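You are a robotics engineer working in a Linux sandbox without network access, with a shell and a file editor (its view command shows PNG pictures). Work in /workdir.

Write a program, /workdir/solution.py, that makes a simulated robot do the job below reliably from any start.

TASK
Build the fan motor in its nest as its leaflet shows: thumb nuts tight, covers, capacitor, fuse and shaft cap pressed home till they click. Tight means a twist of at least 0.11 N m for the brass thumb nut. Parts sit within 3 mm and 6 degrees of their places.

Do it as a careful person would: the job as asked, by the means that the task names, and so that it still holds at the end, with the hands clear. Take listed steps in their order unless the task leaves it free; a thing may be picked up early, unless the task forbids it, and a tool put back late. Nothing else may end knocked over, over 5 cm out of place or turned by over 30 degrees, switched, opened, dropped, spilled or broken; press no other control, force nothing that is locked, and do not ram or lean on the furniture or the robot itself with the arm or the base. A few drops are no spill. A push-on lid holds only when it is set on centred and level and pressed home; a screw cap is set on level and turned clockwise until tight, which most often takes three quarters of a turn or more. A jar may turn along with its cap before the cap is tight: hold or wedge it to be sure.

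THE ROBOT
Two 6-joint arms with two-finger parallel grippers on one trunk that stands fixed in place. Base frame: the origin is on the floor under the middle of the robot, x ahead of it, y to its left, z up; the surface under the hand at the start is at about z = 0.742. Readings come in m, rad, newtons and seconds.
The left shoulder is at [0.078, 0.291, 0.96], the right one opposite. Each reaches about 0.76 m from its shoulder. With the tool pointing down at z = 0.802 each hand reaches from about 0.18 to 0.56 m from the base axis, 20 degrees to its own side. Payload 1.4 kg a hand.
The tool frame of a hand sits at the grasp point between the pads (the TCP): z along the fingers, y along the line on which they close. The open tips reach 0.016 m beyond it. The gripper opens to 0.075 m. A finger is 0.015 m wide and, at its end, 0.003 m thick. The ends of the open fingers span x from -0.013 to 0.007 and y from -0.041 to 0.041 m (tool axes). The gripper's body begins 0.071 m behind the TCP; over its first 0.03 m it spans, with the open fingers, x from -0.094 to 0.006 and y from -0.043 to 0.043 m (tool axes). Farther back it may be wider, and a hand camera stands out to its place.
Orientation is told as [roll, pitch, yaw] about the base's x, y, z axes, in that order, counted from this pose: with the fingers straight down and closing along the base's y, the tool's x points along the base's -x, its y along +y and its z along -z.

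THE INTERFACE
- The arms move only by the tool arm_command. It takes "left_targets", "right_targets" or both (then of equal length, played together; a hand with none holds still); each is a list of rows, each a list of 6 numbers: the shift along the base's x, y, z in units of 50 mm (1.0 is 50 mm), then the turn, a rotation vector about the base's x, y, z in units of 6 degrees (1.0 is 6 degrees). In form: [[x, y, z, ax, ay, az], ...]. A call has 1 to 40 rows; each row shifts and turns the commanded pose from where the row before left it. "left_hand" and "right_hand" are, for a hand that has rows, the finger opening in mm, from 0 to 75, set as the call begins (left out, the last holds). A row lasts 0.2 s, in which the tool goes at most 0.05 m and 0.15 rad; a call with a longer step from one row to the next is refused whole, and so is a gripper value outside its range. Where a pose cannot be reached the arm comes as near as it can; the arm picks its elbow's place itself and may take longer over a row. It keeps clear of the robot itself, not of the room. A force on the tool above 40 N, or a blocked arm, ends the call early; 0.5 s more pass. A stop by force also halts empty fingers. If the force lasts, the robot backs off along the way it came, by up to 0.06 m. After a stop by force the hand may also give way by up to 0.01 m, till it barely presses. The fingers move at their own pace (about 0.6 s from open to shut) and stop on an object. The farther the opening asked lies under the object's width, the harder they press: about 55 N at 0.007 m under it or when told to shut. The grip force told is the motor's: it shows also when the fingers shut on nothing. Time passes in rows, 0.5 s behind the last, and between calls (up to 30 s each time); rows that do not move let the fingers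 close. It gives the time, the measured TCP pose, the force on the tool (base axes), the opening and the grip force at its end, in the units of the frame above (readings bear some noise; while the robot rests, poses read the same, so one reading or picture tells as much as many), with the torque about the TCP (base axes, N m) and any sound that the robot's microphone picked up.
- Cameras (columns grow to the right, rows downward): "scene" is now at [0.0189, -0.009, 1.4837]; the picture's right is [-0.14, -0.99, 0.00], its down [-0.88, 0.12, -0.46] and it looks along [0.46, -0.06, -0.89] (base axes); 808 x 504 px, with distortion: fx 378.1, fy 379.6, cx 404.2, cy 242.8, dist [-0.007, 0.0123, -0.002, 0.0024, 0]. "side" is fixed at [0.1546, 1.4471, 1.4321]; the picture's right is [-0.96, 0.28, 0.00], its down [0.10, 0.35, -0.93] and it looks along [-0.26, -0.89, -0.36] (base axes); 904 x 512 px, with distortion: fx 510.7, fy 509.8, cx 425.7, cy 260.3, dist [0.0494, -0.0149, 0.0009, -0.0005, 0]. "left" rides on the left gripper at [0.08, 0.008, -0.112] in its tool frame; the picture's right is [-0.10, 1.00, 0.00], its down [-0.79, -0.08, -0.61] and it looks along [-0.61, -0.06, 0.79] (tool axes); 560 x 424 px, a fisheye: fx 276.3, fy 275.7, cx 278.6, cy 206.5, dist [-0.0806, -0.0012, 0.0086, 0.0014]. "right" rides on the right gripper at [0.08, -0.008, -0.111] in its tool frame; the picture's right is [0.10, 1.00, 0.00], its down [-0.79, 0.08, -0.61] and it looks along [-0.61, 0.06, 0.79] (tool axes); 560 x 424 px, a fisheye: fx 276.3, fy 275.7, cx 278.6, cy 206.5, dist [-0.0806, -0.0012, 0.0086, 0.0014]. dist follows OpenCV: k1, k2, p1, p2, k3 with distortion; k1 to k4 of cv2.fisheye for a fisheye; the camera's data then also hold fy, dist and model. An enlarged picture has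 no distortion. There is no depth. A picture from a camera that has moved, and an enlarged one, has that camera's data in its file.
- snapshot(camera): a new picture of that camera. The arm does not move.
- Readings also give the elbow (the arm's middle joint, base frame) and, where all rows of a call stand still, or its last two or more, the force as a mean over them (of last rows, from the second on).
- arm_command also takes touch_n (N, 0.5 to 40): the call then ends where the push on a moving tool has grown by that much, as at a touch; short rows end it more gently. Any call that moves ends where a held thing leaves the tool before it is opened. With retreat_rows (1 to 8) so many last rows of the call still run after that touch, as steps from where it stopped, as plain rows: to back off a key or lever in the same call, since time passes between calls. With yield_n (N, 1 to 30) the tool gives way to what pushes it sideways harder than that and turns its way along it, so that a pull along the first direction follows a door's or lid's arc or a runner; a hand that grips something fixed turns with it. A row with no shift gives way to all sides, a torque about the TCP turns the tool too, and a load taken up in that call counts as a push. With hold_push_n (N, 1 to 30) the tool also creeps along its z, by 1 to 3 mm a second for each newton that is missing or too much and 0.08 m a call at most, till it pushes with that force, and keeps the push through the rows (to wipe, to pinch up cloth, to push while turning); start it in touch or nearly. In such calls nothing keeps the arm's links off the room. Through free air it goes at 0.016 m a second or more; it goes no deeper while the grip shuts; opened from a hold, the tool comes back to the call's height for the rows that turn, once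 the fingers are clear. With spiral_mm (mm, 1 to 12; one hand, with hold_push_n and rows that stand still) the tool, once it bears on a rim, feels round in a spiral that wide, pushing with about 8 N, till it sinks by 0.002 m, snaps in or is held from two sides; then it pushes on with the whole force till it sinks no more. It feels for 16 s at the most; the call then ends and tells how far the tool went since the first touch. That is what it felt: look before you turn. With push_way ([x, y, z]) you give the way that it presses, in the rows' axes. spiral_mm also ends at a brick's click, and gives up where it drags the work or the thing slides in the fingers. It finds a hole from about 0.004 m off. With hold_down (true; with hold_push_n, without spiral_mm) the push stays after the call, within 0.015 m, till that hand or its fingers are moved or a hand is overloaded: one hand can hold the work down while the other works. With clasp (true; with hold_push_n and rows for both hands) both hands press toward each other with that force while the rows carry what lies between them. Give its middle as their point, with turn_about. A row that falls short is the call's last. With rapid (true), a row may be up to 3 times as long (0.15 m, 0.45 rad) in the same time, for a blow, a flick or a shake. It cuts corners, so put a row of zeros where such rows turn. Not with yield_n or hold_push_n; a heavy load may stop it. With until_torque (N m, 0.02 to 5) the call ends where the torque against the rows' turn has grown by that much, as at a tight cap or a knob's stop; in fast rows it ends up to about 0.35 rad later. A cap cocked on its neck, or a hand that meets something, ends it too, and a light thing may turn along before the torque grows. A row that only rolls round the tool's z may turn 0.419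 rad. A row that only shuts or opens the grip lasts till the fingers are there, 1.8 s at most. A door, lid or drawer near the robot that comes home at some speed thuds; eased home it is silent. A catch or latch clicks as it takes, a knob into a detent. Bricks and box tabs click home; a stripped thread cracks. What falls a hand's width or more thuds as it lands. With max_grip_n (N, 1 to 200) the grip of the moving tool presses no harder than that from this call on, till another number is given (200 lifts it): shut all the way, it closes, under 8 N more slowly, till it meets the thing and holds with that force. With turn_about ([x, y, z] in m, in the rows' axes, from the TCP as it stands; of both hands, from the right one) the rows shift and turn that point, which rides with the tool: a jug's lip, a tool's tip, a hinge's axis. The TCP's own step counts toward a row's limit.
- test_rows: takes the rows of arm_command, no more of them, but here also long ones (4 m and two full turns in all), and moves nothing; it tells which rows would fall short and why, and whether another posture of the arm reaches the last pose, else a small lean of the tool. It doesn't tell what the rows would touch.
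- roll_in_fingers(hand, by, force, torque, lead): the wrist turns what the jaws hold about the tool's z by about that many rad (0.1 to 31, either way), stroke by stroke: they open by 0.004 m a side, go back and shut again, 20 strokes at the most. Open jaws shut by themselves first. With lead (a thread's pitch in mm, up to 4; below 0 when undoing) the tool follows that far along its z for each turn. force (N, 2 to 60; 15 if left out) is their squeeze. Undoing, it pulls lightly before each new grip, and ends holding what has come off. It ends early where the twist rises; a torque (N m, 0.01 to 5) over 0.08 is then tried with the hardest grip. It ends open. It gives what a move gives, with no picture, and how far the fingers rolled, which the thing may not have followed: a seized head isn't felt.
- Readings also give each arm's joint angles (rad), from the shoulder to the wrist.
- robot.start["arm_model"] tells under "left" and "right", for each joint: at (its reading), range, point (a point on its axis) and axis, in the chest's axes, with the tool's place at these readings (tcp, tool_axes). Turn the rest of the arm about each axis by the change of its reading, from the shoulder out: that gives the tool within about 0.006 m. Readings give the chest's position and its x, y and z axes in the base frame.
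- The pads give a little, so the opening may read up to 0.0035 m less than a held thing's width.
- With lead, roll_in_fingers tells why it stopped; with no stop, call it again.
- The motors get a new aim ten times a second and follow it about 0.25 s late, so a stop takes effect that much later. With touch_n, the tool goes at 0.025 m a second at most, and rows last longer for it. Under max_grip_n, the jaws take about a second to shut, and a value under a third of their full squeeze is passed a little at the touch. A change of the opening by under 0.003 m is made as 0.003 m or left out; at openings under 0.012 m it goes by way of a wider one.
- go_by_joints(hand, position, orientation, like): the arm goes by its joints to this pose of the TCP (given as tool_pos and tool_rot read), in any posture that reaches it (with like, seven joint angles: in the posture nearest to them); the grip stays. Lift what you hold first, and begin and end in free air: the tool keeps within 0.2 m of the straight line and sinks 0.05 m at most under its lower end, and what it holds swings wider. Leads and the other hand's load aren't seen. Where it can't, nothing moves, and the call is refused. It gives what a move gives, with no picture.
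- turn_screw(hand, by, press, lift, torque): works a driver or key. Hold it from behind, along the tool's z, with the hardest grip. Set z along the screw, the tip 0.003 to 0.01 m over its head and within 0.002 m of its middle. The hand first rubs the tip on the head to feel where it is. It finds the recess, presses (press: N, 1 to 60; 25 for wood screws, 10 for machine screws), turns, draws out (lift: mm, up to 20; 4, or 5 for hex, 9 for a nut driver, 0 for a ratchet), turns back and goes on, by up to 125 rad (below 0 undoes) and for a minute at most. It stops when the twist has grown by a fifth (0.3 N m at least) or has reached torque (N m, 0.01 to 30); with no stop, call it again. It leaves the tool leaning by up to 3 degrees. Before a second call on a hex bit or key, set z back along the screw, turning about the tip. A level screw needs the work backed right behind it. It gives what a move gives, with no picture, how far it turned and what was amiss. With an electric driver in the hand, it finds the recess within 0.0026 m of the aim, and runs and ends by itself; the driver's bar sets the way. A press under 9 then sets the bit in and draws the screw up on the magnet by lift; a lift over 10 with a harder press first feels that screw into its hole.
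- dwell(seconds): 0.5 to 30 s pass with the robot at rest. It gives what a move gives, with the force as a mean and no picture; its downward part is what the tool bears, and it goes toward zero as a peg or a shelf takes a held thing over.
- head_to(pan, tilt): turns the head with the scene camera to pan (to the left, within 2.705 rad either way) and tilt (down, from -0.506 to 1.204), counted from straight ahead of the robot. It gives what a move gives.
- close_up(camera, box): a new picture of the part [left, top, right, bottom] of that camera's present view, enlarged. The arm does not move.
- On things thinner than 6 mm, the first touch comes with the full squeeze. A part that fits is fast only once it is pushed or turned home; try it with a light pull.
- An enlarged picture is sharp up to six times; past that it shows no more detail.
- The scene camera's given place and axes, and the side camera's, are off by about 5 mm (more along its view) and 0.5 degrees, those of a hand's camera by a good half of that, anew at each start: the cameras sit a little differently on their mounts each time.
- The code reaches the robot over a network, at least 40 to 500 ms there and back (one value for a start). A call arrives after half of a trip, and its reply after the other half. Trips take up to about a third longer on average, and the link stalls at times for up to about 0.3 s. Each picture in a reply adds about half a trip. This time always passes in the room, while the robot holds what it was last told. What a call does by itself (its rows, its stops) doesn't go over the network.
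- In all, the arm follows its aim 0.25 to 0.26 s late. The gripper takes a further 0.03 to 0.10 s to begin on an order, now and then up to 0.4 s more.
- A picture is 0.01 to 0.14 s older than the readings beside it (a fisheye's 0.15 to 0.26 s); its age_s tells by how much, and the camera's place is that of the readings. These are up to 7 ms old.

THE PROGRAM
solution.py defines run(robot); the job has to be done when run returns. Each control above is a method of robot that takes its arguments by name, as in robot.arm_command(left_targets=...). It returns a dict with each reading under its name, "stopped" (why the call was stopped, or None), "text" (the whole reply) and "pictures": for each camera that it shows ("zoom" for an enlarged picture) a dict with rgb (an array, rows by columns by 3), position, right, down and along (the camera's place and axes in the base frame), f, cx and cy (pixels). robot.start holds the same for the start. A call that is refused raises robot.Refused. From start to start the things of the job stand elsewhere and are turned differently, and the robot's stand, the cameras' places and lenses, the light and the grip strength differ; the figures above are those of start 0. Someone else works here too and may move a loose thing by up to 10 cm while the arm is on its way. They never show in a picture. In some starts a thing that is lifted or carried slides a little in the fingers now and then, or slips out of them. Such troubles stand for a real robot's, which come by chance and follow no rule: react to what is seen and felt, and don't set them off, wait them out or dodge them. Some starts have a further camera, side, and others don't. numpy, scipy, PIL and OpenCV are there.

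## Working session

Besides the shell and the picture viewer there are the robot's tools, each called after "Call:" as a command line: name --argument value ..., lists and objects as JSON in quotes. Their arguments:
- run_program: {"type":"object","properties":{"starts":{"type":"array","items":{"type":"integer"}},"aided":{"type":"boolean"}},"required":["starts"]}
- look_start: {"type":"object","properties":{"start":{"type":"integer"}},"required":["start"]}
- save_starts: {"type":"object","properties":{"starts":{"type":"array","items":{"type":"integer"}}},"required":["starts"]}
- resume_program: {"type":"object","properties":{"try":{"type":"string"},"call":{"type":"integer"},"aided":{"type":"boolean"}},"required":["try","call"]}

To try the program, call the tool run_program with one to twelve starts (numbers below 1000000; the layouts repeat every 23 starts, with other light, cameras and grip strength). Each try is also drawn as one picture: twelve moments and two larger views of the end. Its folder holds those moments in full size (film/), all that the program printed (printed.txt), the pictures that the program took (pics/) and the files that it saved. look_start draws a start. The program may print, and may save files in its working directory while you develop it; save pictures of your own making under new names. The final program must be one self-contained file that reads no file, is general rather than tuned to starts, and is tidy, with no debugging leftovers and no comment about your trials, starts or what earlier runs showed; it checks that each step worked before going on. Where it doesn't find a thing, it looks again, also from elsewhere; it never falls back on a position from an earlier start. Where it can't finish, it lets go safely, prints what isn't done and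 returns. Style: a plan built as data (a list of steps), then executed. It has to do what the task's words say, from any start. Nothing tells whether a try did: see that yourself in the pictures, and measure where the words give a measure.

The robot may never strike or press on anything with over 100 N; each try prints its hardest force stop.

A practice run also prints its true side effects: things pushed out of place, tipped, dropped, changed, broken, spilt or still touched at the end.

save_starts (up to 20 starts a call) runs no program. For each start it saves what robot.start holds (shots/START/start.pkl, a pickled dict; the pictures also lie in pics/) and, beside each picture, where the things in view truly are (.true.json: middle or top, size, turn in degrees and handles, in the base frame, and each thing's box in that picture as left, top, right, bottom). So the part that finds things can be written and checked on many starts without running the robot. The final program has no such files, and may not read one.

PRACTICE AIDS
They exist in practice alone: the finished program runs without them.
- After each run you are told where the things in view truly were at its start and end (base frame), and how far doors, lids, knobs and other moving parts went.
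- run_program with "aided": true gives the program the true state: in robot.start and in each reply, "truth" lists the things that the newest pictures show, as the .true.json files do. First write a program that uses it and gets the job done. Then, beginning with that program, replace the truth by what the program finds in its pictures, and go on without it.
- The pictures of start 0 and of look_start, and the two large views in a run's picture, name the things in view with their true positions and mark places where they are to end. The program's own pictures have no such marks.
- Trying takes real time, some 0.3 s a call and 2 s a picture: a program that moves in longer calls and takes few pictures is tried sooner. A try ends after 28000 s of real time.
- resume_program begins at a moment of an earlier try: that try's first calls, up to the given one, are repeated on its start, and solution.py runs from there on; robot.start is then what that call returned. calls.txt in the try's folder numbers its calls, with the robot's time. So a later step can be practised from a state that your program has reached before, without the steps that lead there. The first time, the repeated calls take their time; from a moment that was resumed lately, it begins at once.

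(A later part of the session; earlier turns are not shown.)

```bash
cd /workdir; wc -l src/*.py dev/harness.py; cat solution.py
```

```text
  100 src/00_head.py
  158 src/10_solids.py
  129 src/20_models.py
  197 src/30_vision.py
  173 src/35_survey.py
   57 src/40_belief.py
   98 src/45_arm.py
  132 src/50_hand.py
  183 src/55_bench.py
  172 src/60_planner.py
   81 src/65_travel.py
  216 src/70_skills.py
   51 src/90_plan.py
  104 dev/harness.py
 1851 total
import sys;sys.path.insert(0,'/workdir/dev')
from harness import *
def run(robot): go(robot,range(3,10),('013_start0',53))
```

```bash
cd /workdir; cat src/00_head.py src/10_solids.py src/20_models.py
```

```text
"""Builds the fan motor in its nest, step by step as the leaflet shows.

Every thing is a small set of solids whose edges are fitted to enlarged pictures. The head camera
maps the table, the hand cameras guide each grasp and each fit, and every fit also corrects a model
of the arm's own errors. Parts are set by position, pressed by force, and checked by eye.
"""
import functools
import itertools
from dataclasses import dataclass

import cv2
import numpy as np
from scipy.spatial import ConvexHull, cKDTree
from scipy.spatial.transform import Rotation

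MM = 1e-3
DEG = np.pi / 180
UP = np.array([0.0, 0.0, 1.0])
TABLE_Z = 0.742


class Trouble(Exception):
    """A step did not work out."""


# ---------------------------------------------------------------- poses

def unit(v):
    return v / np.maximum(np.linalg.norm(v, axis=-1, keepdims=True), 1e-12)


def pose(place=(0, 0, 0), turn=None):
    out = np.eye(4)
    out[:3, 3] = place
    if turn is not None:
        out[:3, :3] = turn
    return out


def spin(axis, angle):
    """Rotation matrices about a coordinate axis; the angle may be an array."""
    c, s = np.cos(angle), np.sin(angle)
    i, j = (axis + 1) % 3, (axis + 2) % 3
    out = np.zeros(np.shape(angle) + (3, 3))
    out[..., axis, axis] = 1
    out[..., i, i], out[..., i, j], out[..., j, i], out[..., j, j] = c, -s, s, c
    return out


def turn_of(vector):
    return cv2.Rodrigues(np.asarray(vector, float))[0]


def vector_of(turn):
    return Rotation.from_matrix(turn[..., :3, :3]).as_rotvec()


def inverse(T):
    return np.linalg.inv(T)


def carry(T, points):
    return points @ T[:3, :3].T + T[:3, 3]


def motion(twist, about):
    """The rigid motion that turns by twist[3:] about a point and shifts it by twist[:3]."""
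    turn = turn_of(twist[3:])
    return pose(about - turn @ about + twist[:3], turn)


def twist_of(T, about):
    return np.r_[carry(T, about) - about, vector_of(T)]


def moved(T, shift):
    return pose(shift) @ T


def angle_between(a, b):
    return np.arccos(np.clip(unit(a) @ unit(b), -1, 1))


def turn_onto(a, b):
    """The least rotation that takes direction a to direction b."""
    return turn_of(unit(np.cross(a, b)) * angle_between(a, b))


def heading(direction):
    return np.arctan2(direction[1], direction[0])


def wrap(angle, period=2 * np.pi):
    return (angle + period / 2) % period - period / 2


def spread(shift, turn):
    """A diagonal covariance of a twist from its deviations in mm and degrees."""
    return np.diag(np.r_[np.broadcast_to(shift, 3) * MM, np.broadcast_to(turn, 3) * DEG] ** 2)


# ---------------------------------------------------------------- solids

class Hull:
    """A convex solid round some points (mm). It hides edges and takes up room."""

    def __init__(self, points):
        self.corners = np.asarray(points, float) * MM
        self.planes = np.unique(ConvexHull(self.corners).equations.round(7), axis=0)
        self.bore = None
        self.bound()

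    def bound(self):
        self.middle = (self.corners.min(0) + self.corners.max(0)) / 2
        self.radius = np.linalg.norm(self.corners - self.middle, axis=1).max()

    @staticmethod
    def span(planes, eye, rays):
        """Where each ray from the eye enters and leaves the planes, as fractions of the ray."""
        rate = rays @ planes[:, :3].T
        rate[np.abs(rate) < 1e-12] = 1e-12
        cut = -(planes[:, :3] @ eye + planes[:, 3]) / rate
        return np.where(rate < 0, cut, -9).max(1), np.where(rate > 0, cut, 9).min(1)

    def hides(self, eye, points, slack):
        rays = points - eye
        length = np.linalg.norm(rays, axis=1)
        hidden = np.zeros(len(points), bool)
        near = np.linalg.norm(np.cross(rays, self.middle - eye), axis=1) < self.radius * length
        if near.any():
            enter, leave = self.span(self.planes, eye, rays[near])
            enter, leave = np.maximum(enter, 0), np.minimum(leave, 1)
            inside = np.maximum(leave - enter, 0)
            if self.bore is not None:
                a, b = self.span(self.bore, eye, rays[near])
                inside -= np.maximum(np.minimum(b, leave) - np.maximum(a, enter), 0)
            hidden[near] = inside * length[near] > slack
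        return hidden

    def distance(self, points):
        """A lower bound of the signed distance of points from the solid."""
        out = (points @ self.planes[:, :3].T + self.planes[:, 3]).max(-1)
        if self.bore is not None:
            out = np.maximum(out, -(points @ self.bore[:, :3].T + self.bore[:, 3]).max(-1))
        return out

    def edges(self, eye, step):
        return np.zeros((0, 3)), np.zeros((0, 3))


class Prism(Hull):
    """An upright prism (mm) on a rounded rectangle, or on a circle, with an optional bore.

    `shows` names its usable edges: t(op), b(ottom), s(ides), and T, B for the bore's rims; with o,
    only those on its outline count. `fillet` rounds the outer rims and `mouth` widens the bore's.
    """

    def __init__(self, half, z, corner=None, bore=0.0, at=(0, 0), fillet=0.0, mouth=0.0, shows="tbsTB"):
        self.half, self.hole = np.broadcast_to(half, 2) * MM, np.broadcast_to(bore, 2) * MM
        self.corner = self.half[0] if corner is None else corner * MM
        self.hole_corner = 0.1 * MM if np.ndim(bore) else bore * MM
        self.z, self.at = np.array(z) * MM, np.array(at) * MM
        self.fillet, self.mouth, self.shows = fillet * MM, mouth * MM, shows
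        self.planes = np.r_[self.walls(self.half, self.corner), [[0, 0, 1, -self.z[1]], [0, 0, -1, self.z[0]]]]
        self.bore = self.walls(self.hole, self.hole_corner) if self.hole.any() else None
        ring = self.outline(self.half, self.corner, 4 * MM)[0]
        self.corners = np.r_[ring + UP * self.z[0], ring + UP * self.z[1]]
        self.bound()

    def walls(self, half, corner):
        count = 24 if corner > 2 * MM else 8
        normal = spin(2, np.arange(count) * 2 * np.pi / count)[:, :, 0]
        return np.c_[normal, -normal[:, :2] @ self.at - np.abs(normal[:, :2]) @ (half - corner) - corner]

    def outline(self, half, corner, step):
        """Points round the outline, about `step` apart, and their outward normals."""
        points, normals = [], []
        centres = (half - corner) * np.array([[1, 1], [-1, 1], [-1, -1], [1, -1]])
        arcs = max(1, round(corner * np.pi / 2 / step))
        for k in range(4):
            normal = spin(2, (k + (np.arange(arcs) + 0.5) / arcs) * np.pi / 2)[:, :2, 0]
            points.append(centres[k] + corner * normal)
            normals.append(normal)
            side = centres[(k + 1) % 4] - centres[k]
            count = round(np.linalg.norm(side) / step)
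            normal = np.tile(spin(2, (k + 1) * np.pi / 2)[:2, 0], (count, 1))
            points.append(centres[k] + corner * normal + np.outer(np.arange(count) + 0.5, side) / max(count, 1))
            normals.append(normal)
        points, normals = np.vstack(points) + self.at, np.vstack(normals)
        return np.c_[points, np.zeros(len(points))], np.c_[normals, np.zeros(len(points))]

    def skin(self):
        """Points all over the solid's faces."""
        step = np.clip(self.half.min() / 3, 3 * MM, 7 * MM)
        heights = np.linspace(*self.z, int(np.ptp(self.z) / step) + 2)
        ring = self.outline(self.half, self.corner, step)[0]
        x, y = (np.linspace(-half, half, int(2 * half / step) + 2) for half in self.half)
        face = np.array([(*(self.at + (a, b)), self.z[1]) for a in x for b in y])
        return np.vstack([face[self.distance(face) < 0.1 * MM], *(ring + UP * z for z in heights)])

    def edges(self, eye, step):
        """Points and tangents of the edges that face the eye."""
        points, tangents = [np.zeros((0, 3))], [np.zeros((0, 3))]
        for letter, z, cap in (("t", self.z[1], 1), ("b", self.z[0], -1)):
            for name, half, corner, side, fillet in (
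                    (letter, self.half, self.corner, 1, self.fillet),
                    (letter.upper(), self.hole, self.hole_corner, -1, -self.mouth)):
                if name not in self.shows or corner <= 0:
                    continue
                ring, normal = self.outline(half - fillet, max(corner - fillet, 0), step)
                ring = ring + UP * (z - cap * max(fillet, 0))
                tangent, sight = np.cross(UP, normal), unit(eye - ring)
                cap_seen, side_seen = cap * sight[:, 2] > 0, side * (sight * normal).sum(1) > 0
                if fillet > 0:
                    slope = unit(normal + cap * UP)
                    across = unit(np.cross(tangent, sight))
                    across *= np.sign((across * slope).sum(1))[:, None]
                    ring = ring + fillet * np.where((cap_seen & side_seen)[:, None], slope, across)
                keep = cap_seen ^ side_seen if "o" in self.shows else cap_seen | side_seen
                points.append(ring[keep])
                tangents.append(tangent[keep])
        if "s" in self.shows:
            low, high = self.z + [self.fillet, -self.fillet]
            count = max(1, int((high - low) / step))
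            heights = low + (np.arange(count) + 0.5) / count * (high - low)
            for signs in itertools.product((1, -1), repeat=2):
                centre = self.at + (self.half - self.corner) * signs
                away = eye[:2] - centre
                opening = np.arccos(min(1, self.corner / np.linalg.norm(away)))
                for angle in heading(away) + np.array([opening, -opening]):
                    normal = np.array([np.cos(angle), np.sin(angle)])
                    if (normal * signs >= 0).all():
                        points.append(np.c_[np.tile(centre + self.corner * normal, (count, 1)), heights])
                        tangents.append(np.tile(UP, (count, 1)))
        return np.vstack(points), np.vstack(tangents)


class Wire(Hull):
    """A line of edge (mm) with no body."""

    def __init__(self, points):
        self.corners = np.asarray(points, float) * MM
        self.bound()

    def hides(self, eye, points, slack):
        return np.zeros(len(points), bool)

    def distance(self, points):
        return np.ones(points.shape[:-1])

    def edges(self, eye, step):
        points, tangents = [], []
        for a, b in zip(self.corners, self.corners[1:]):
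            count = max(1, round(np.linalg.norm(b - a) / step))
            points.append(a + np.outer(np.arange(count) + 0.5, b - a) / count)
            tangents.append(np.tile(unit(b - a), (count, 1)))
        return np.vstack(points), np.vstack(tangents)



# ---------------------------------------------------------------- the things of the job

@dataclass(eq=False)
class Kind:
    """A sort of thing. Its z is up when it is built in, from its foot; sizes are in mm."""
    solids: list
    colours: tuple          # dark and bright end of each of its colours, in balanced light
    holds: tuple = ()       # how far down, as heights over its foot, the fingertips may reach; the best first
    jaws: tuple = (0, 0)    # its width there along x and y
    turns: int = 0          # how many turns about z leave it the same; 0 if it is round
    reversible: bool = False
    stands: bool = True     # whether it is likely to be found standing
    lies: bool = False
    marks: tuple = ()       # places, with their normals, that differ in colour and so tell its ends apart
    squash: float = 99.0    # how far under its width the fingers are sent
    thumb: tuple = ()       # the opening with which the fingertips press on it, and at what height
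    weight: float = 0.0     # N

    def __post_init__(self):
        self.corners = np.vstack([solid.corners for solid in self.solids])
        self.height = self.corners[:, 2].max()
        self.middle = UP * self.height / 2
        self.radius = np.linalg.norm(self.corners - self.middle, axis=1).max()
        self.skin = np.vstack([solid.skin() for solid in self.solids if np.ptp(solid.z) > MM])
        self.bulk = max(self.solids, key=lambda solid: solid.half.prod())

    def resting(self, place, yaw, lying):
        """Its pose on the table with its bulk over a place: standing, or lying with its top toward `yaw`."""
        turn = spin(2, yaw) @ spin(1, np.pi / 2 * lying)
        height = self.bulk.half[0] if lying else self.bulk.middle[2]
        return pose(np.r_[place[:2], TABLE_Z + height] - turn @ self.bulk.middle, turn)


def four(x, y):
    return [(x, y), (-x, y), (-x, -y), (x, -y)]


def label(x, y, z):
    """Marks for the large print near the top of a box's two broad faces."""
    return tuple(((side * x, across, up), (side, 0, 0))
                 for side in (1, -1) for across in np.linspace(-y, y, 15) for up in np.linspace(*z, 5))


def cover(colour):
    return Kind([Prism(21, (0, 23.6), bore=5, fillet=0.5, shows="tbsT"), Prism(10.7, (23.6, 25), bore=9.1, shows="tT")],
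                (colour,), holds=(10, 14, 17), jaws=(42, 42), thumb=(26, 23.6))


POSTS = four(31.5, 31.5)
MAT = (77, 94, 76)
GREEN = ((48, 59, 47), (92, 112, 91))
BROWN = ((66, 48, 40), (128, 94, 78))
WOOD = ((105, 70, 38), (200, 146, 92))
STEEL = ((115, 110, 102), (215, 210, 204))
PAPER = ((160, 152, 132), (240, 232, 210))
BLACK = ((20, 21, 19), (82, 78, 75))

NEST = Kind([Prism((92.5, 52.4), (0, 9.6), 0.3), Prism((79.9, 39.8), (9.6, 13), 8, shows="t"),
             Prism(10.7, (13, 22.9), bore=8.5, fillet=0.3, mouth=0.9, shows="tbsT"),
             Prism((12.4, 22.5), (13, 17), 0.3, bore=(9.5, 19.6), at=(66, 0), shows="tbTBo"),
             Prism((10.45, 14.5), (13, 17), 0.3, bore=(7.55, 11.6), at=(-66, 0), shows="tbTBo"),
             *(Prism(6, (13, 49.8), at=at, fillet=0.3) for at in POSTS),
             *(Prism(2.32, (49.8, 88), at=at, shows="s") for at in POSTS),
             *(Prism(2.5, (88, 100.8), at=at, fillet=2, shows="tso") for at in POSTS),
             *(Prism(2.8, (12.4, 15.1), at=at, shows="t") for at in four(86.2, 46.2)),
             *(Prism((16.8, 6.4), (9.6, 12.4), 0.3, at=at, shows="") for at in four(75.7, 46.2)),
             *(Prism((6.2, 10.7), (9.6, 12.4), 0.3, at=at, shows="") for at in four(86.3, 29.1))],
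            (WOOD, STEEL), turns=1)

KINDS = {
    "stator": Kind([Prism(40, (10, 33), 8, bore=23.6, shows="tbsT"),
                    Prism(33.5, (33, 42), bore=25, fillet=4, shows="t"), Prism(33.5, (0, 10), bore=25, shows=""),
                    *(Prism(2.9, (32.9, 33), at=at, shows="t") for at in POSTS)],
                   (((100, 50, 20), (215, 125, 62)), BLACK), holds=(34.5,), jaws=(67, 67), turns=4),
    "shield": Kind([Prism(40, (17.8, 20.6), 8.2, bore=4.8, shows="tb"), Prism(10.1, (20.6, 29), bore=8.7, shows="tbsT"),
                    *(Prism(5.9, (0, 17.8), at=at, shows="bs") for at in POSTS),
                    *(Prism(2.7, (20.5, 20.6), at=at, shows="t") for at in POSTS),
                    *(Prism(5.1, (20.5, 20.6), at=at, shows="t") for at in ((29, 0), (0, 29), (-29, 0), (0, -29)))],
                   (STEEL,), holds=(22.2,), jaws=(20.2, 20.2), turns=4),
    "rotor": Kind([Prism(4, (0, 37), shows="bs"), Prism(22.5, (37, 60), fillet=0.5),
                   Prism(4, (60, 135), fillet=0.5, shows="ts")], (STEEL,), holds=(68, 90, 112), jaws=(8, 8), lies=True),
    "blue cover": cover(((25, 42, 62), (88, 118, 168))),
    "black cover": cover(BLACK),
    "felt ring": Kind([Prism(18, (0, 16), bore=11.2, fillet=0.3)], (((115, 106, 82), (228, 210, 168)),),
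                      holds=(8, 11), jaws=(36, 36), reversible=True, squash=3.5),
    "capacitor": Kind([Prism((9, 19), (0, 30), 0.9, fillet=0.9)], (BLACK,), holds=(12,), jaws=(18, 38), turns=2,
                      stands=False, lies=True, marks=label(9, 11, (19, 25))),
    "fuse": Kind([Prism((7, 11), (0, 24), 0.6, fillet=0.6)], (((125, 120, 108), (240, 232, 218)),),
                 holds=(9,), jaws=(14, 22), turns=2, stands=False, lies=True, marks=label(7, 7, (16.5, 20.5))),
    "shaft cap": Kind([Prism(7.2, (0, 21.5), fillet=0.8)], (((130, 100, 25), (235, 190, 75)),),
                      holds=(6,), jaws=(14.4, 14.4), stands=False, lies=True,
                      marks=tuple(((x, y, 0), -UP) for x, y in four(1.5, 1.5))),
    "spacer": Kind([Prism(8, (0, 12), bore=4.6, fillet=0.3, shows="tbsT")], (((55, 16, 12), (175, 76, 65)),),
                   holds=(3.5,), jaws=(16, 16), reversible=True),
    "nut": Kind([Prism(9, (0, 14), bore=3.2, fillet=0.3, shows="tsT")], (((52, 43, 12), (235, 200, 95)),),
                holds=(4,), jaws=(18, 18)),
    "bush": Kind([Prism(8, (0, 20), bore=4.5, fillet=0.4, mouth=0.9, shows="tbsT")], (((42, 27, 8), (215, 158, 90)),),
                 holds=(12,), jaws=(16, 16), reversible=True),
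    "stand": Kind([Prism(33.4, (0, 7.8), fillet=0.5), Prism(26.1, (7.8, 44.8), bore=4.8, fillet=0.5, shows="tsT")],
                  (WOOD,)),
}

LEAFLET = Hull([(x, y, z) for x in (-215, 215) for y, z in ((0, 0), (160, 260), (165, 0))])
LEAFLET_FACE = np.array([(x, 0.615 * z, z) for x in np.arange(-0.215, 0.22, 0.012) for z in np.arange(0, 0.265, 0.012)])
SHELF = Hull(list(itertools.product((-110, 168), (-435, 435), (800, 863))))
SHELF_EDGE = np.array([(x, y, z) for y in np.arange(-0.435, 0.44, 0.015) for x, z in (
    *((0.168, z) for z in np.linspace(0.8, 0.863, 5)), *((x, 0.863) for x in np.arange(0.033, 0.16, 0.015)))])

FINGER = [(6.5, 0, 16), (-5.5, 0, 16), (6.5, 3, 16), (-5.5, 3, 16), (-19, 0, 0), (-19, 7, 0), (7, 7, 0), (7, 0, -65),
          (7, 29, -65), (7, 27, -48), (-64, 0, -42), (-64, 26, -42), (-90, 0, -65), (-90, 29, -65)]
FINGERTIPS = np.array([(6.5, 0, 16), (-5.5, 0, 16)]) * MM
PAD = np.array([-1, 0, 10]) * MM
OPEN_FINGERS = [Wire([(x, side * (37.5 + y), z) for x, y, z in line]) for side in (1, -1) for line in (
    [(6.3, 0, 15.6), (-4.5, 0, 15.5), (-12.2, 0, 7.5), (-18.9, 0, -0.6), (-31.8, 0, -20.7), (-45, 0, -40.8)],
    [(7.8, 1.8, 13.6), (7.8, 3, 7.6), (7.9, 4.2, -0.4)])]
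HAND_BODY = [Hull(list(itertools.product(*box))) for box in (
    ((-97, 10), (-52, 52), (-64, -102)), ((-80, -8), (-36, 36), (-100, -270)),
    ((0, 80), (-16, 16), (-114, -134)), ((72, 102), (-23, 23), (-107, -138)))]


@functools.lru_cache(None)
def fingers(opening_mm):
    return [Hull([(x, side * (y + opening_mm / 2), z) for x, y, z in FINGER]) for side in (1, -1)]


def gripper(opening):
    return fingers(round(opening / MM)) + HAND_BODY
```

```bash
cd /workdir; cat src/30_vision.py src/35_survey.py src/40_belief.py
```

```text
# ---------------------------------------------------------------- fitting solids to a picture

def camera_of(picture):
    axes = np.array([picture["right"], picture["down"], picture["along"]]).T
    return pose(picture["position"], Rotation.from_matrix(axes).as_matrix())


class View:
    """An enlarged picture and the pose of its camera. Bodies are pairs of solids and a pose."""

    TONES = np.array([[0.33, 0.34, 0.33], [0.9, -0.9, 0.0], [0.35, 0.35, -0.7]], np.float32)
    RIM = 48

    def __init__(self, picture, camera):
        self.rgb, self.f = picture["rgb"], picture["f"]
        self.centre = np.array([picture["cx"], picture["cy"]])
        self.size = np.array(self.rgb.shape[1::-1])
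        self.camera = camera
        self.tones = cv2.GaussianBlur(self.rgb.astype(np.float32), (0, 0), 1.0) @ self.TONES.T
        self.responses = {}

    @property
    def eye(self):
        return self.camera[:3, 3]

    def depth(self, points):
        return (points - self.eye) @ self.camera[:3, 2]

    def project(self, points):
        local = (points - self.eye) @ self.camera[:3, :3]
        return self.centre + self.f * local[..., :2] / np.maximum(local[..., 2:], 1e-3)

    def holds(self, pixels, margin=0):
        return ((pixels > margin) & (pixels < self.size - 1 - margin)).all(-1)

    def onto_level(self, pixels, z):
        rays = np.concatenate([(pixels - self.centre) / self.f, np.ones_like(pixels[..., :1])], -1)
        rays = rays @ self.camera[:3, :3].T
        return self.eye + rays * (z - self.eye[2]) / rays[..., 2:]

    @staticmethod
    def sample(image, pixels):
        grid = pixels.astype(np.float32).reshape(len(pixels), -1, 2)
        out = cv2.remap(image, grid, None, cv2.INTER_LINEAR, borderMode=cv2.BORDER_REPLICATE)
        return out.reshape(pixels.shape[:-1] + image.shape[2:])

    def visible(self, points, bodies, slack=0.9 * MM):
        seen = self.holds(self.project(points), 4)
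        for solids, T in bodies:
            back = inverse(T)
            eye, local = carry(back, self.eye), carry(back, points)
            for solid in solids:
                seen[seen] = ~solid.hides(eye, local[seen], slack)
        return seen

    def silhouette(self, bodies):
        mask = np.zeros(self.rgb.shape[:2], np.uint8)
        for solids, T in bodies:
            for solid in solids:
                corners = carry(T, solid.corners)
                corners = corners[self.depth(corners) > 0.01]
                if len(corners) > 2:
                    cv2.fillConvexPoly(mask, cv2.convexHull(self.project(corners).round().astype(np.int32)), 1)
        return mask

    def marked(self, kind, T):
        """How much more than a plain face the kind's marks stand out from its colour, if it has this pose."""
        places, normals = (np.array(column, float) for column in zip(*kind.marks))
        places, normals = carry(T, places * MM), normals @ T[:3, :3].T
        facing = (normals * unit(self.eye - places)).sum(1)
        if facing.max() < 0.15:
            return 0.0
        own = np.median(self.sample(self.tones, self.project(carry(T, kind.skin * 0.7 + kind.middle * 0.3)))[:, 0])
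        seen = self.sample(self.tones, self.project(places[facing > 0.15]))[:, 0]
        return (np.sqrt(np.mean(((seen - own) / (own + 20)) ** 2)) - 0.3) * facing.max()

    def edges(self, bodies, others=(), gap=7):
        """Points and tangents of the visible edges of the bodies, some `gap` pixels apart."""
        points, tangents = [np.zeros((0, 3))], [np.zeros((0, 3))]
        for solids, T in bodies:
            eye = carry(inverse(T), self.eye)
            for solid in solids:
                step = gap * max(np.linalg.norm(solid.middle - eye), 0.05) / self.f
                p, t = solid.edges(eye, step)
                points.append(carry(T, p))
                tangents.append(t @ T[:3, :3].T)
        points, tangents = np.vstack(points), np.vstack(tangents)
        seen = self.visible(points, [*bodies, *others])
        return points[seen], tangents[seen]

    def normals(self, points, tangents):
        pixels = self.project(points)
        along = unit(self.project(points + 1e-4 * tangents) - pixels)
        return pixels, along @ np.array([[0, 1], [-1, 0]])

    def crossings(self, pixels, normals, reach):
        """Offsets and weights of the picture's edges along each normal."""
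        steps = np.arange(-reach - 2, reach + 3)
        along = normals @ np.array([[0, -1], [1, 0]])
        grid = (pixels[:, None, None] + steps[None, :, None, None] * normals[:, None, None]
                + np.array([-2.5, 0, 2.5])[None, None, :, None] * along[:, None, None])
        strip = self.sample(self.tones, grid)
        profile = strip.mean(2)
        slope = np.linalg.norm(profile[:, 2:] - profile[:, :-2], axis=-1) / 2
        sideways = np.linalg.norm(strip[:, 2:-2, 2] - strip[:, 2:-2, 0], axis=-1) / 5
        left, mid, right = slope[:, :-2], slope[:, 1:-1], slope[:, 2:]
        peak = (mid > left) & (mid >= right)
        offsets = steps[2:-2] + np.where(peak, (right - left) / np.maximum(2 * (2 * mid - left - right), 1e-6), 0)
        weights = peak * mid ** 2 / (mid ** 2 + 3.0 ** 2 + (3 * sideways) ** 2) * (mid / (mid + 6)) ** 0.5
        return offsets, weights

    def response(self, shrink):
        """Edge strength in eight directions on a picture shrunk by a whole factor."""
        if shrink not in self.responses:
            w, h = self.size // shrink
            small = cv2.resize(self.tones[:h * shrink, :w * shrink], (w, h), interpolation=cv2.INTER_AREA)
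            dx, dy = (cv2.Sobel(small, cv2.CV_32F, k, 1 - k) / 8 for k in (1, 0))
            xx, xy, yy = (dx * dx).sum(-1), (dx * dy).sum(-1), (dy * dy).sum(-1)
            c, s = np.cos(np.arange(8) * np.pi / 8), np.sin(np.arange(8) * np.pi / 8)
            maps = [(a * a * xx + 2 * a * b * xy + b * b * yy) / (xx + yy + 16) for a, b in zip(c, s)]
            maps = [(m ** 3).astype(np.float32) for m in maps]
            self.responses[shrink] = [np.pad(m - 0.7 * cv2.blur(m, (9, 9)), self.RIM) for m in maps]
        return self.responses[shrink]

    def shifts(self, bodies, others, about, prior, reach, count=3):
        """The best few twists, pure shifts within reach, that lay the edges on the picture's; with scores."""
        points, tangents = self.edges(bodies, others, 8)
        if len(points) < 8:
            return [(0.0, np.zeros(6))]
        scale = np.median(self.depth(points)) / self.f
        shrink = int(np.clip(round(reach / scale / 16), 1, 5))
        r = min(int(reach / scale / shrink) + 1, self.RIM - 1)
        pixels, normals = self.normals(points, tangents)
        maps = self.response(shrink)
        bins = np.round(heading(normals.T) / (np.pi / 8)).astype(int) % 8
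        score = np.zeros((2 * r + 1, 2 * r + 1), np.float32)
        for (u, v), b in zip(((pixels + 0.5) / shrink).astype(int) + self.RIM - r, bins):
            score += maps[b][v:v + 2 * r + 1, u:u + 2 * r + 1]
        rows, cols = np.nonzero(score == cv2.dilate(score, np.ones((5, 5))))
        order = np.argsort(-score[rows, cols])[:count]
        ray = (about - self.eye) / self.depth(about)
        across = self.camera[:3, :2] - np.outer(self.camera[:3, 2], ray @ self.camera[:3, :2])
        blend = prior[:3, :3] @ across @ np.linalg.inv(across.T @ prior[:3, :3] @ across) * scale * shrink
        return [(score[v, u] / len(points) ** 0.7, np.r_[blend @ [u - r, v - r], 0, 0, 0])
                for v, u in zip(rows[order], cols[order]) if score[v, u] >= min(0.6 * score.max(), score.max())]

    def settle(self, bodies, others, about, prior, twist, widths):
        """Draws the bodies' edges onto the picture's, from a twist, with ever narrower windows."""
        information = np.linalg.inv(prior)
        for width in widths:
            start = motion(twist, about)
            points, tangents = self.edges([(s, start @ T) for s, T in bodies], others)
            if len(points) < 8:
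                return Fit(np.eye(4), about, np.zeros((6, 6)), 0.0, 0)
            pixels, normals = self.normals(points, tangents)
            offsets, weights = self.crossings(pixels, normals, int(3 * width) + 2)
            local = (points - self.eye) @ self.camera[:3, :3]
            pull = np.c_[normals, -(normals * local[:, :2]).sum(1) / local[:, 2]] * self.f / local[:, 2:]
            pull = pull @ self.camera[:3, :3].T
            rates = np.c_[pull, np.cross(points - about - twist[:3], pull)]
            step = np.zeros(6)
            for _ in range(5):
                match = weights * np.exp(-0.5 * ((offsets - (rates @ step)[:, None]) / width) ** 2)
                total = match.sum(1)
                trust = total / (total + 0.15) * min(1, 60 / len(points)) ** 0.5 / max(width, 1) ** 2
                aim = (match * offsets).sum(1) / np.maximum(total, 1e-9)
                gain = rates.T @ (rates * trust[:, None])
                step = np.linalg.solve(gain + information, rates.T @ (trust * aim) - information @ twist)
            twist = twist_of(motion(step, about + twist[:3]) @ start, about)
        return Fit(motion(twist, about), about, gain, float(np.minimum(total / 0.5, 1).mean()), len(points))

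    def fit(self, bodies, others, about, prior, search=0.0):
        """The rigid motion, with covariance `prior` about a point, that fits the bodies to the picture."""
        starts = [np.zeros(6)]
        if search:
            ray, scored = unit(about - self.eye), []
            for way in (np.r_[ray, 0, 0, 0], np.r_[0, 0, 0, ray]):
                step = 1.3 * prior @ way / np.sqrt(way @ prior @ way)
                starts += [step, -step]
            for start in starts:
                tried = [(solids, motion(start, about) @ T) for solids, T in bodies]
                scored += [(score, start + shift)
                           for score, shift in self.shifts(tried, others, about + start[:3], prior, search, 2)]
            starts = [start for _, start in sorted(scored, key=lambda one: -one[0])[:3]]
        fits = [self.settle(bodies, others, about, prior, start, (6, 4, 2.5, 1.6, 1.1)) for start in starts]
        return max(fits, key=lambda fit: fit.support * fit.count ** 0.3)


@dataclass
class Fit:
    motion: np.ndarray
    about: np.ndarray
    gain: np.ndarray
    support: float
    count: int



# ---------------------------------------------------------------- finding things

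def stitch(pictures):
    """One picture from enlarged parts of the same view."""
    f = pictures[0]["f"]
    centres = [np.array([p["cx"], p["cy"]]) * f / p["f"] for p in pictures]
    centre = np.max(centres, 0)
    size = np.max([centre - c + np.array(p["rgb"].shape[1::-1]) * f / p["f"] for p, c in zip(pictures, centres)], 0)
    rgb = np.zeros((int(size[1]) - 1, int(size[0]) - 1, 3), np.uint8)
    for p, c in zip(pictures, centres):
        cv2.warpAffine(p["rgb"], np.c_[np.eye(2) * f / p["f"], centre - c], rgb.shape[1::-1], rgb,
                       cv2.INTER_LINEAR, cv2.BORDER_TRANSPARENT)
    return dict(pictures[0], rgb=rgb, cx=centre[0], cy=centre[1])


def white_balance(rgb):
    """The gains that give the green work mat its plain colour."""
    pixels = rgb[::3, ::3].reshape(-1, 3).astype(np.float32)
    green = pixels[(pixels[:, 1] > 1.1 * pixels[:, 0]) & (pixels[:, 1] > 1.1 * pixels[:, 2]) & (pixels[:, 1] > 40)]
    return np.float32(MAT) / np.median(green, 0) if len(green) > 200 else np.ones(3, np.float32)


def shades(rgb):
    """Two measures of hue and a weak one of brightness."""
    log = np.log(np.float32(rgb) + 8)
    return np.stack([log[..., 0] - log[..., 1], log[..., 2] - log[..., 1], log[..., 1] * 0.5], -1)


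@dataclass(eq=False)
class Sighting:
    kind: Kind
    pose: np.ndarray
    score: float

    @property
    def middle(self):
        return carry(self.pose, self.kind.bulk.middle)

    def meets(self, other):
        """Whether the other's middle lies within this one's bulk, as seen from above."""
        local = carry(inverse(self.pose), np.r_[other.middle[:2], self.middle[2]])
        return (self.kind.bulk.planes @ np.r_[local, 1]).max() < 5 * MM


class Survey:
    """A view laid out flat on the table, and the search for things in it."""

    CELL = 2 * MM

    def __init__(self, view, gains):
        self.view, self.gains = view, gains
        self.shade = shades(cv2.GaussianBlur(view.rgb, (0, 0), 0.8) * gains)
        x, y = np.meshgrid(np.arange(0.1, 0.95, self.CELL), np.arange(-0.8, 0.8, self.CELL), indexing="ij")
        self.cells = np.stack([x, y, np.full_like(x, TABLE_Z)], -1)
        self.pixels = view.project(self.cells)
        self.seen = view.holds(self.pixels, 2) & (view.depth(self.cells) > 0.02)
        self.flat = self.flatten(self.shade)
        self.mat = self.likeness(self.flat, GREEN, BROWN) * self.seen

    def likeness(self, shade, *colours):
        """How well, from 0 to 1, each shade lies in the range of one of the colours, overexposed or not."""
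        best, white = 0, 255 * self.gains
        glaring = [np.minimum(np.outer((0.8, 1.05), bright), white) for _, bright in colours if (bright > white).any()]
        for colour in (*colours, *glaring):
            dark, bright = shades(colour)
            along = np.clip((shade[..., 2:] - dark[2]) / max(bright[2] - dark[2], 1e-3), 0, 1)
            width = 0.06 + 0.1 * np.linalg.norm(dark[:2])
            best = np.maximum(best, np.exp(-0.5 * ((shade - dark - along * (bright - dark)) ** 2).sum(-1) / width ** 2))
        return best

    def flatten(self, image):
        return self.view.sample(image, self.pixels)

    def blur(self, image, width):
        size = (2 * round(width / self.CELL) + 1,) * 2
        return cv2.blur(cv2.blur(cv2.blur(np.float32(image), size), size), size).clip(0)

    def blobs(self, kind, area, count):
        """The pixels where the kind's colours gather most, within an area of the flat map."""
        radius = kind.bulk.half.mean()
        masks = [self.likeness(self.flat, colour) * area for colour in kind.colours]
        score = np.prod([self.blur(m, radius * 0.9) for m in masks], 0) ** (1 / len(masks))
        if kind is not NEST:
            around = self.blur(np.minimum(self.mat * 2, 1), radius * 0.6 + 0.02)
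            score = (score - 0.5 * self.blur(np.max(masks, 0), radius * 2) / len(masks) ** 2) * around ** 2
        size = 2 * int(radius / self.CELL) + 1
        rows, cols = np.nonzero((score == cv2.dilate(score, np.ones((size, size)))) & (score > 0.005))
        order = np.argsort(-score[rows, cols])[:count]
        return self.pixels[rows[order], cols[order]]

    def plausible(self, kind, T, others):
        """How much the picture has the kind's colours inside its outline, and the mat round it."""
        inside, covered = self.view.silhouette([(kind.solids, T)]), self.view.silhouette(others)
        u, v, w, h = cv2.boundingRect(inside)
        box = np.s_[max(v - 12, 0):v + h + 12, max(u - 12, 0):u + w + 12]
        shade, inside, free = self.shade[box], inside[box], covered[box] == 0
        rim = (cv2.dilate(inside, np.ones((15, 15))) > cv2.dilate(inside, np.ones((5, 5)))) & free
        inside = (inside > 0) & free
        if inside.sum() < 30 or rim.sum() < 30:
            return 0.0
        own, mat = self.likeness(shade, *kind.colours), self.likeness(shade, GREEN, BROWN)
        return min(1, own[inside].mean() / 0.55) * min(1, mat[rim].mean() / 0.35) * (1 - 0.6 * own[rim].mean())

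    def examine(self, kind, pixel, others, attitudes):
        """The best fit of the kind near a pixel, standing or lying and at any turn."""
        view, guesses, reach = self.view, [], 0.007 + 0.6 * kind.bulk.half.min()
        for lying in attitudes:
            level = carry(kind.resting((0, 0), 0, lying), kind.bulk.middle)[2]
            place = view.onto_level(pixel, level)
            prior = spread((10, 10, 0.3), (0.2, 0.2, 8))
            if lying and kind.height > 0.1:
                prior = spread((10, 10, 2), 9)
            period = 2 * np.pi / (max(kind.turns, 1) if not lying else 1 if len(kind.solids) > 1 else 2)
            step = np.clip(0.005 / kind.radius, 5 * DEG, 15 * DEG)
            yaws = np.arange(0, period, step) if lying or kind.turns else [0.0]
            tries = []
            for yaw in yaws:
                T = kind.resting(place, yaw, lying)
                score, twist = view.shifts([(kind.solids, T)], others, place, prior, reach, 1)[0]
                tries.append((score, moved(T, twist[:3]), prior))
            guesses += sorted(tries, key=lambda one: -one[0])[:3]
        sightings = []
        for _, T, prior in guesses:
            fit = view.fit([(kind.solids, T)], others, carry(T, kind.bulk.middle), prior)
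            T = fit.motion @ T
            sightings.append(Sighting(kind, T, fit.support ** 2 * self.plausible(kind, T, others)))
        best = max(sightings, key=lambda one: one.score)
        if kind.marks and best.score > 0.1:
            best.pose = self.right_way_round(kind, best.pose, others)
        return best

    def right_way_round(self, kind, T, others):
        """Of the ways in which a marked thing could lie within the same outline, the one its marks show."""
        middle = carry(T, kind.middle)
        ways = 4 if abs(kind.height / 2 - kind.bulk.half[1]) < 2 * MM else 2
        T = max((motion(np.r_[0, 0, 0, UP * 2 * np.pi * k / ways], middle) @ T for k in range(ways)),
                key=lambda one: self.view.marked(kind, one))
        return self.view.fit([(kind.solids, T)], others, middle, spread((3, 3, 0.3), (0.2, 0.2, 4))).motion @ T

    def leaflet(self, nest):
        """The pose of the leaflet behind the nest: its foot runs along x, and it leans toward y."""
        paper = self.blur(self.likeness(self.flat, PAPER) * self.seen, 3 * MM)
        facing = spin(2, 0 if nest[0, 1] > 0 else np.pi)

        def step(T, along):
            cells = [(carry(T, np.c_[along, np.full((len(along), 2), (y, 0))]) - self.cells[0, 0]) / self.CELL
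                     for y in (8 * MM, -8 * MM)]
            behind, before = (self.view.sample(paper, c[:, 1::-1]) for c in cells)
            return behind - before

        feet = (nest @ pose(turn=facing) @ pose((0, back, 0), spin(2, turn * DEG))
                for back in np.arange(0.07, 0.35, 0.004) for turn in range(-15, 16, 2))
        foot = max(feet, key=lambda T: step(T, np.linspace(-0.12, 0.2, 30)).sum())
        along = np.arange(-0.45, 0.45, 0.005)
        return foot @ pose((along[np.argmax(np.convolve(step(foot, along), np.ones(85), "same"))], 0, 0))

    def find(self, wanted, others, area, toppled=False):
        """Sightings for a list of kinds, the surest first; no two take up the same room."""
        area = area & self.seen & (self.flatten(self.view.silhouette(others)) == 0)
        sightings = []
        for kind in dict.fromkeys(wanted):
            attitudes = [lying for lying in (0, 1) if toppled or (kind.lies if lying else kind.stands)]
            sightings += [self.examine(kind, pixel, others, attitudes)
                          for pixel in self.blobs(kind, area, wanted.count(kind) + 4)]
        found, wanted = [], list(wanted)
        for one in sorted(sightings, key=lambda one: -one.score):
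            apart = not any(one.meets(other) or other.meets(one) for other in found)
            if one.score > (0.4 if toppled else 0.15) and one.kind in wanted and apart:
                found.append(one)
                wanted.remove(one.kind)
        return found


# ---------------------------------------------------------------- what is known, and how well

class Belief:
    """One Gaussian over named values: poses (which vary by a twist) and plain vectors."""

    def __init__(self):
        self.values, self.slots, self.cov = {}, {}, np.zeros((0, 0))

    def __getitem__(self, name):
        return self.values[name]

    def set(self, name, value, cov):
        if name not in self.slots:
            self.slots[name] = len(self.cov) + np.arange(len(cov))
            self.cov = np.pad(self.cov, (0, len(cov)))
        slot = self.slots[name]
        self.cov[slot] = self.cov[:, slot] = 0
        self.cov[np.ix_(slot, slot)] = cov
        self.values[name] = value

    def loosen(self, name, cov):
        self.cov[np.ix_(self.slots[name], self.slots[name])] += cov

    def fade(self, name, keep, size):
        """Lets a vector drift anew about zero, by up to `size`, keeping a share of what it was."""
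        slot = self.slots[name]
        self.values[name] = self.values[name] * keep
        self.cov[slot] *= keep[:, None]
        self.cov[:, slot] *= keep
        self.loosen(name, np.diag(size ** 2 * (1 - keep ** 2)))

    @staticmethod
    def nudged(value, step):
        return value + step if value.ndim == 1 else motion(step, value[:3, 3]) @ value

    def rates(self, names, measure):
        """How the vector that `measure` gives changes with the named values."""
        base = measure()
        rates = np.zeros((len(base), len(self.cov)))
        for name in names:
            value, slot = self.values[name], self.slots[name]
            for k, step in zip(slot, np.eye(len(slot)) * 1e-5):
                self.values[name] = self.nudged(value, step)
                rates[:, k] = (measure() - base) / 1e-5
            self.values[name] = value
        return rates

    def absorb(self, rates, prior, mean, gain):
        """Takes in a measurement whose information is `gain` and that drew a quantity to `mean`."""
        link = self.cov @ rates.T
        step = link @ np.linalg.solve(prior, mean)
        self.cov -= link @ gain @ np.linalg.solve(np.eye(len(prior)) + prior @ gain, link.T)
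        self.cov = (self.cov + self.cov.T) / 2
        for name, slot in self.slots.items():
            self.values[name] = self.nudged(self.values[name], step[slot])
```

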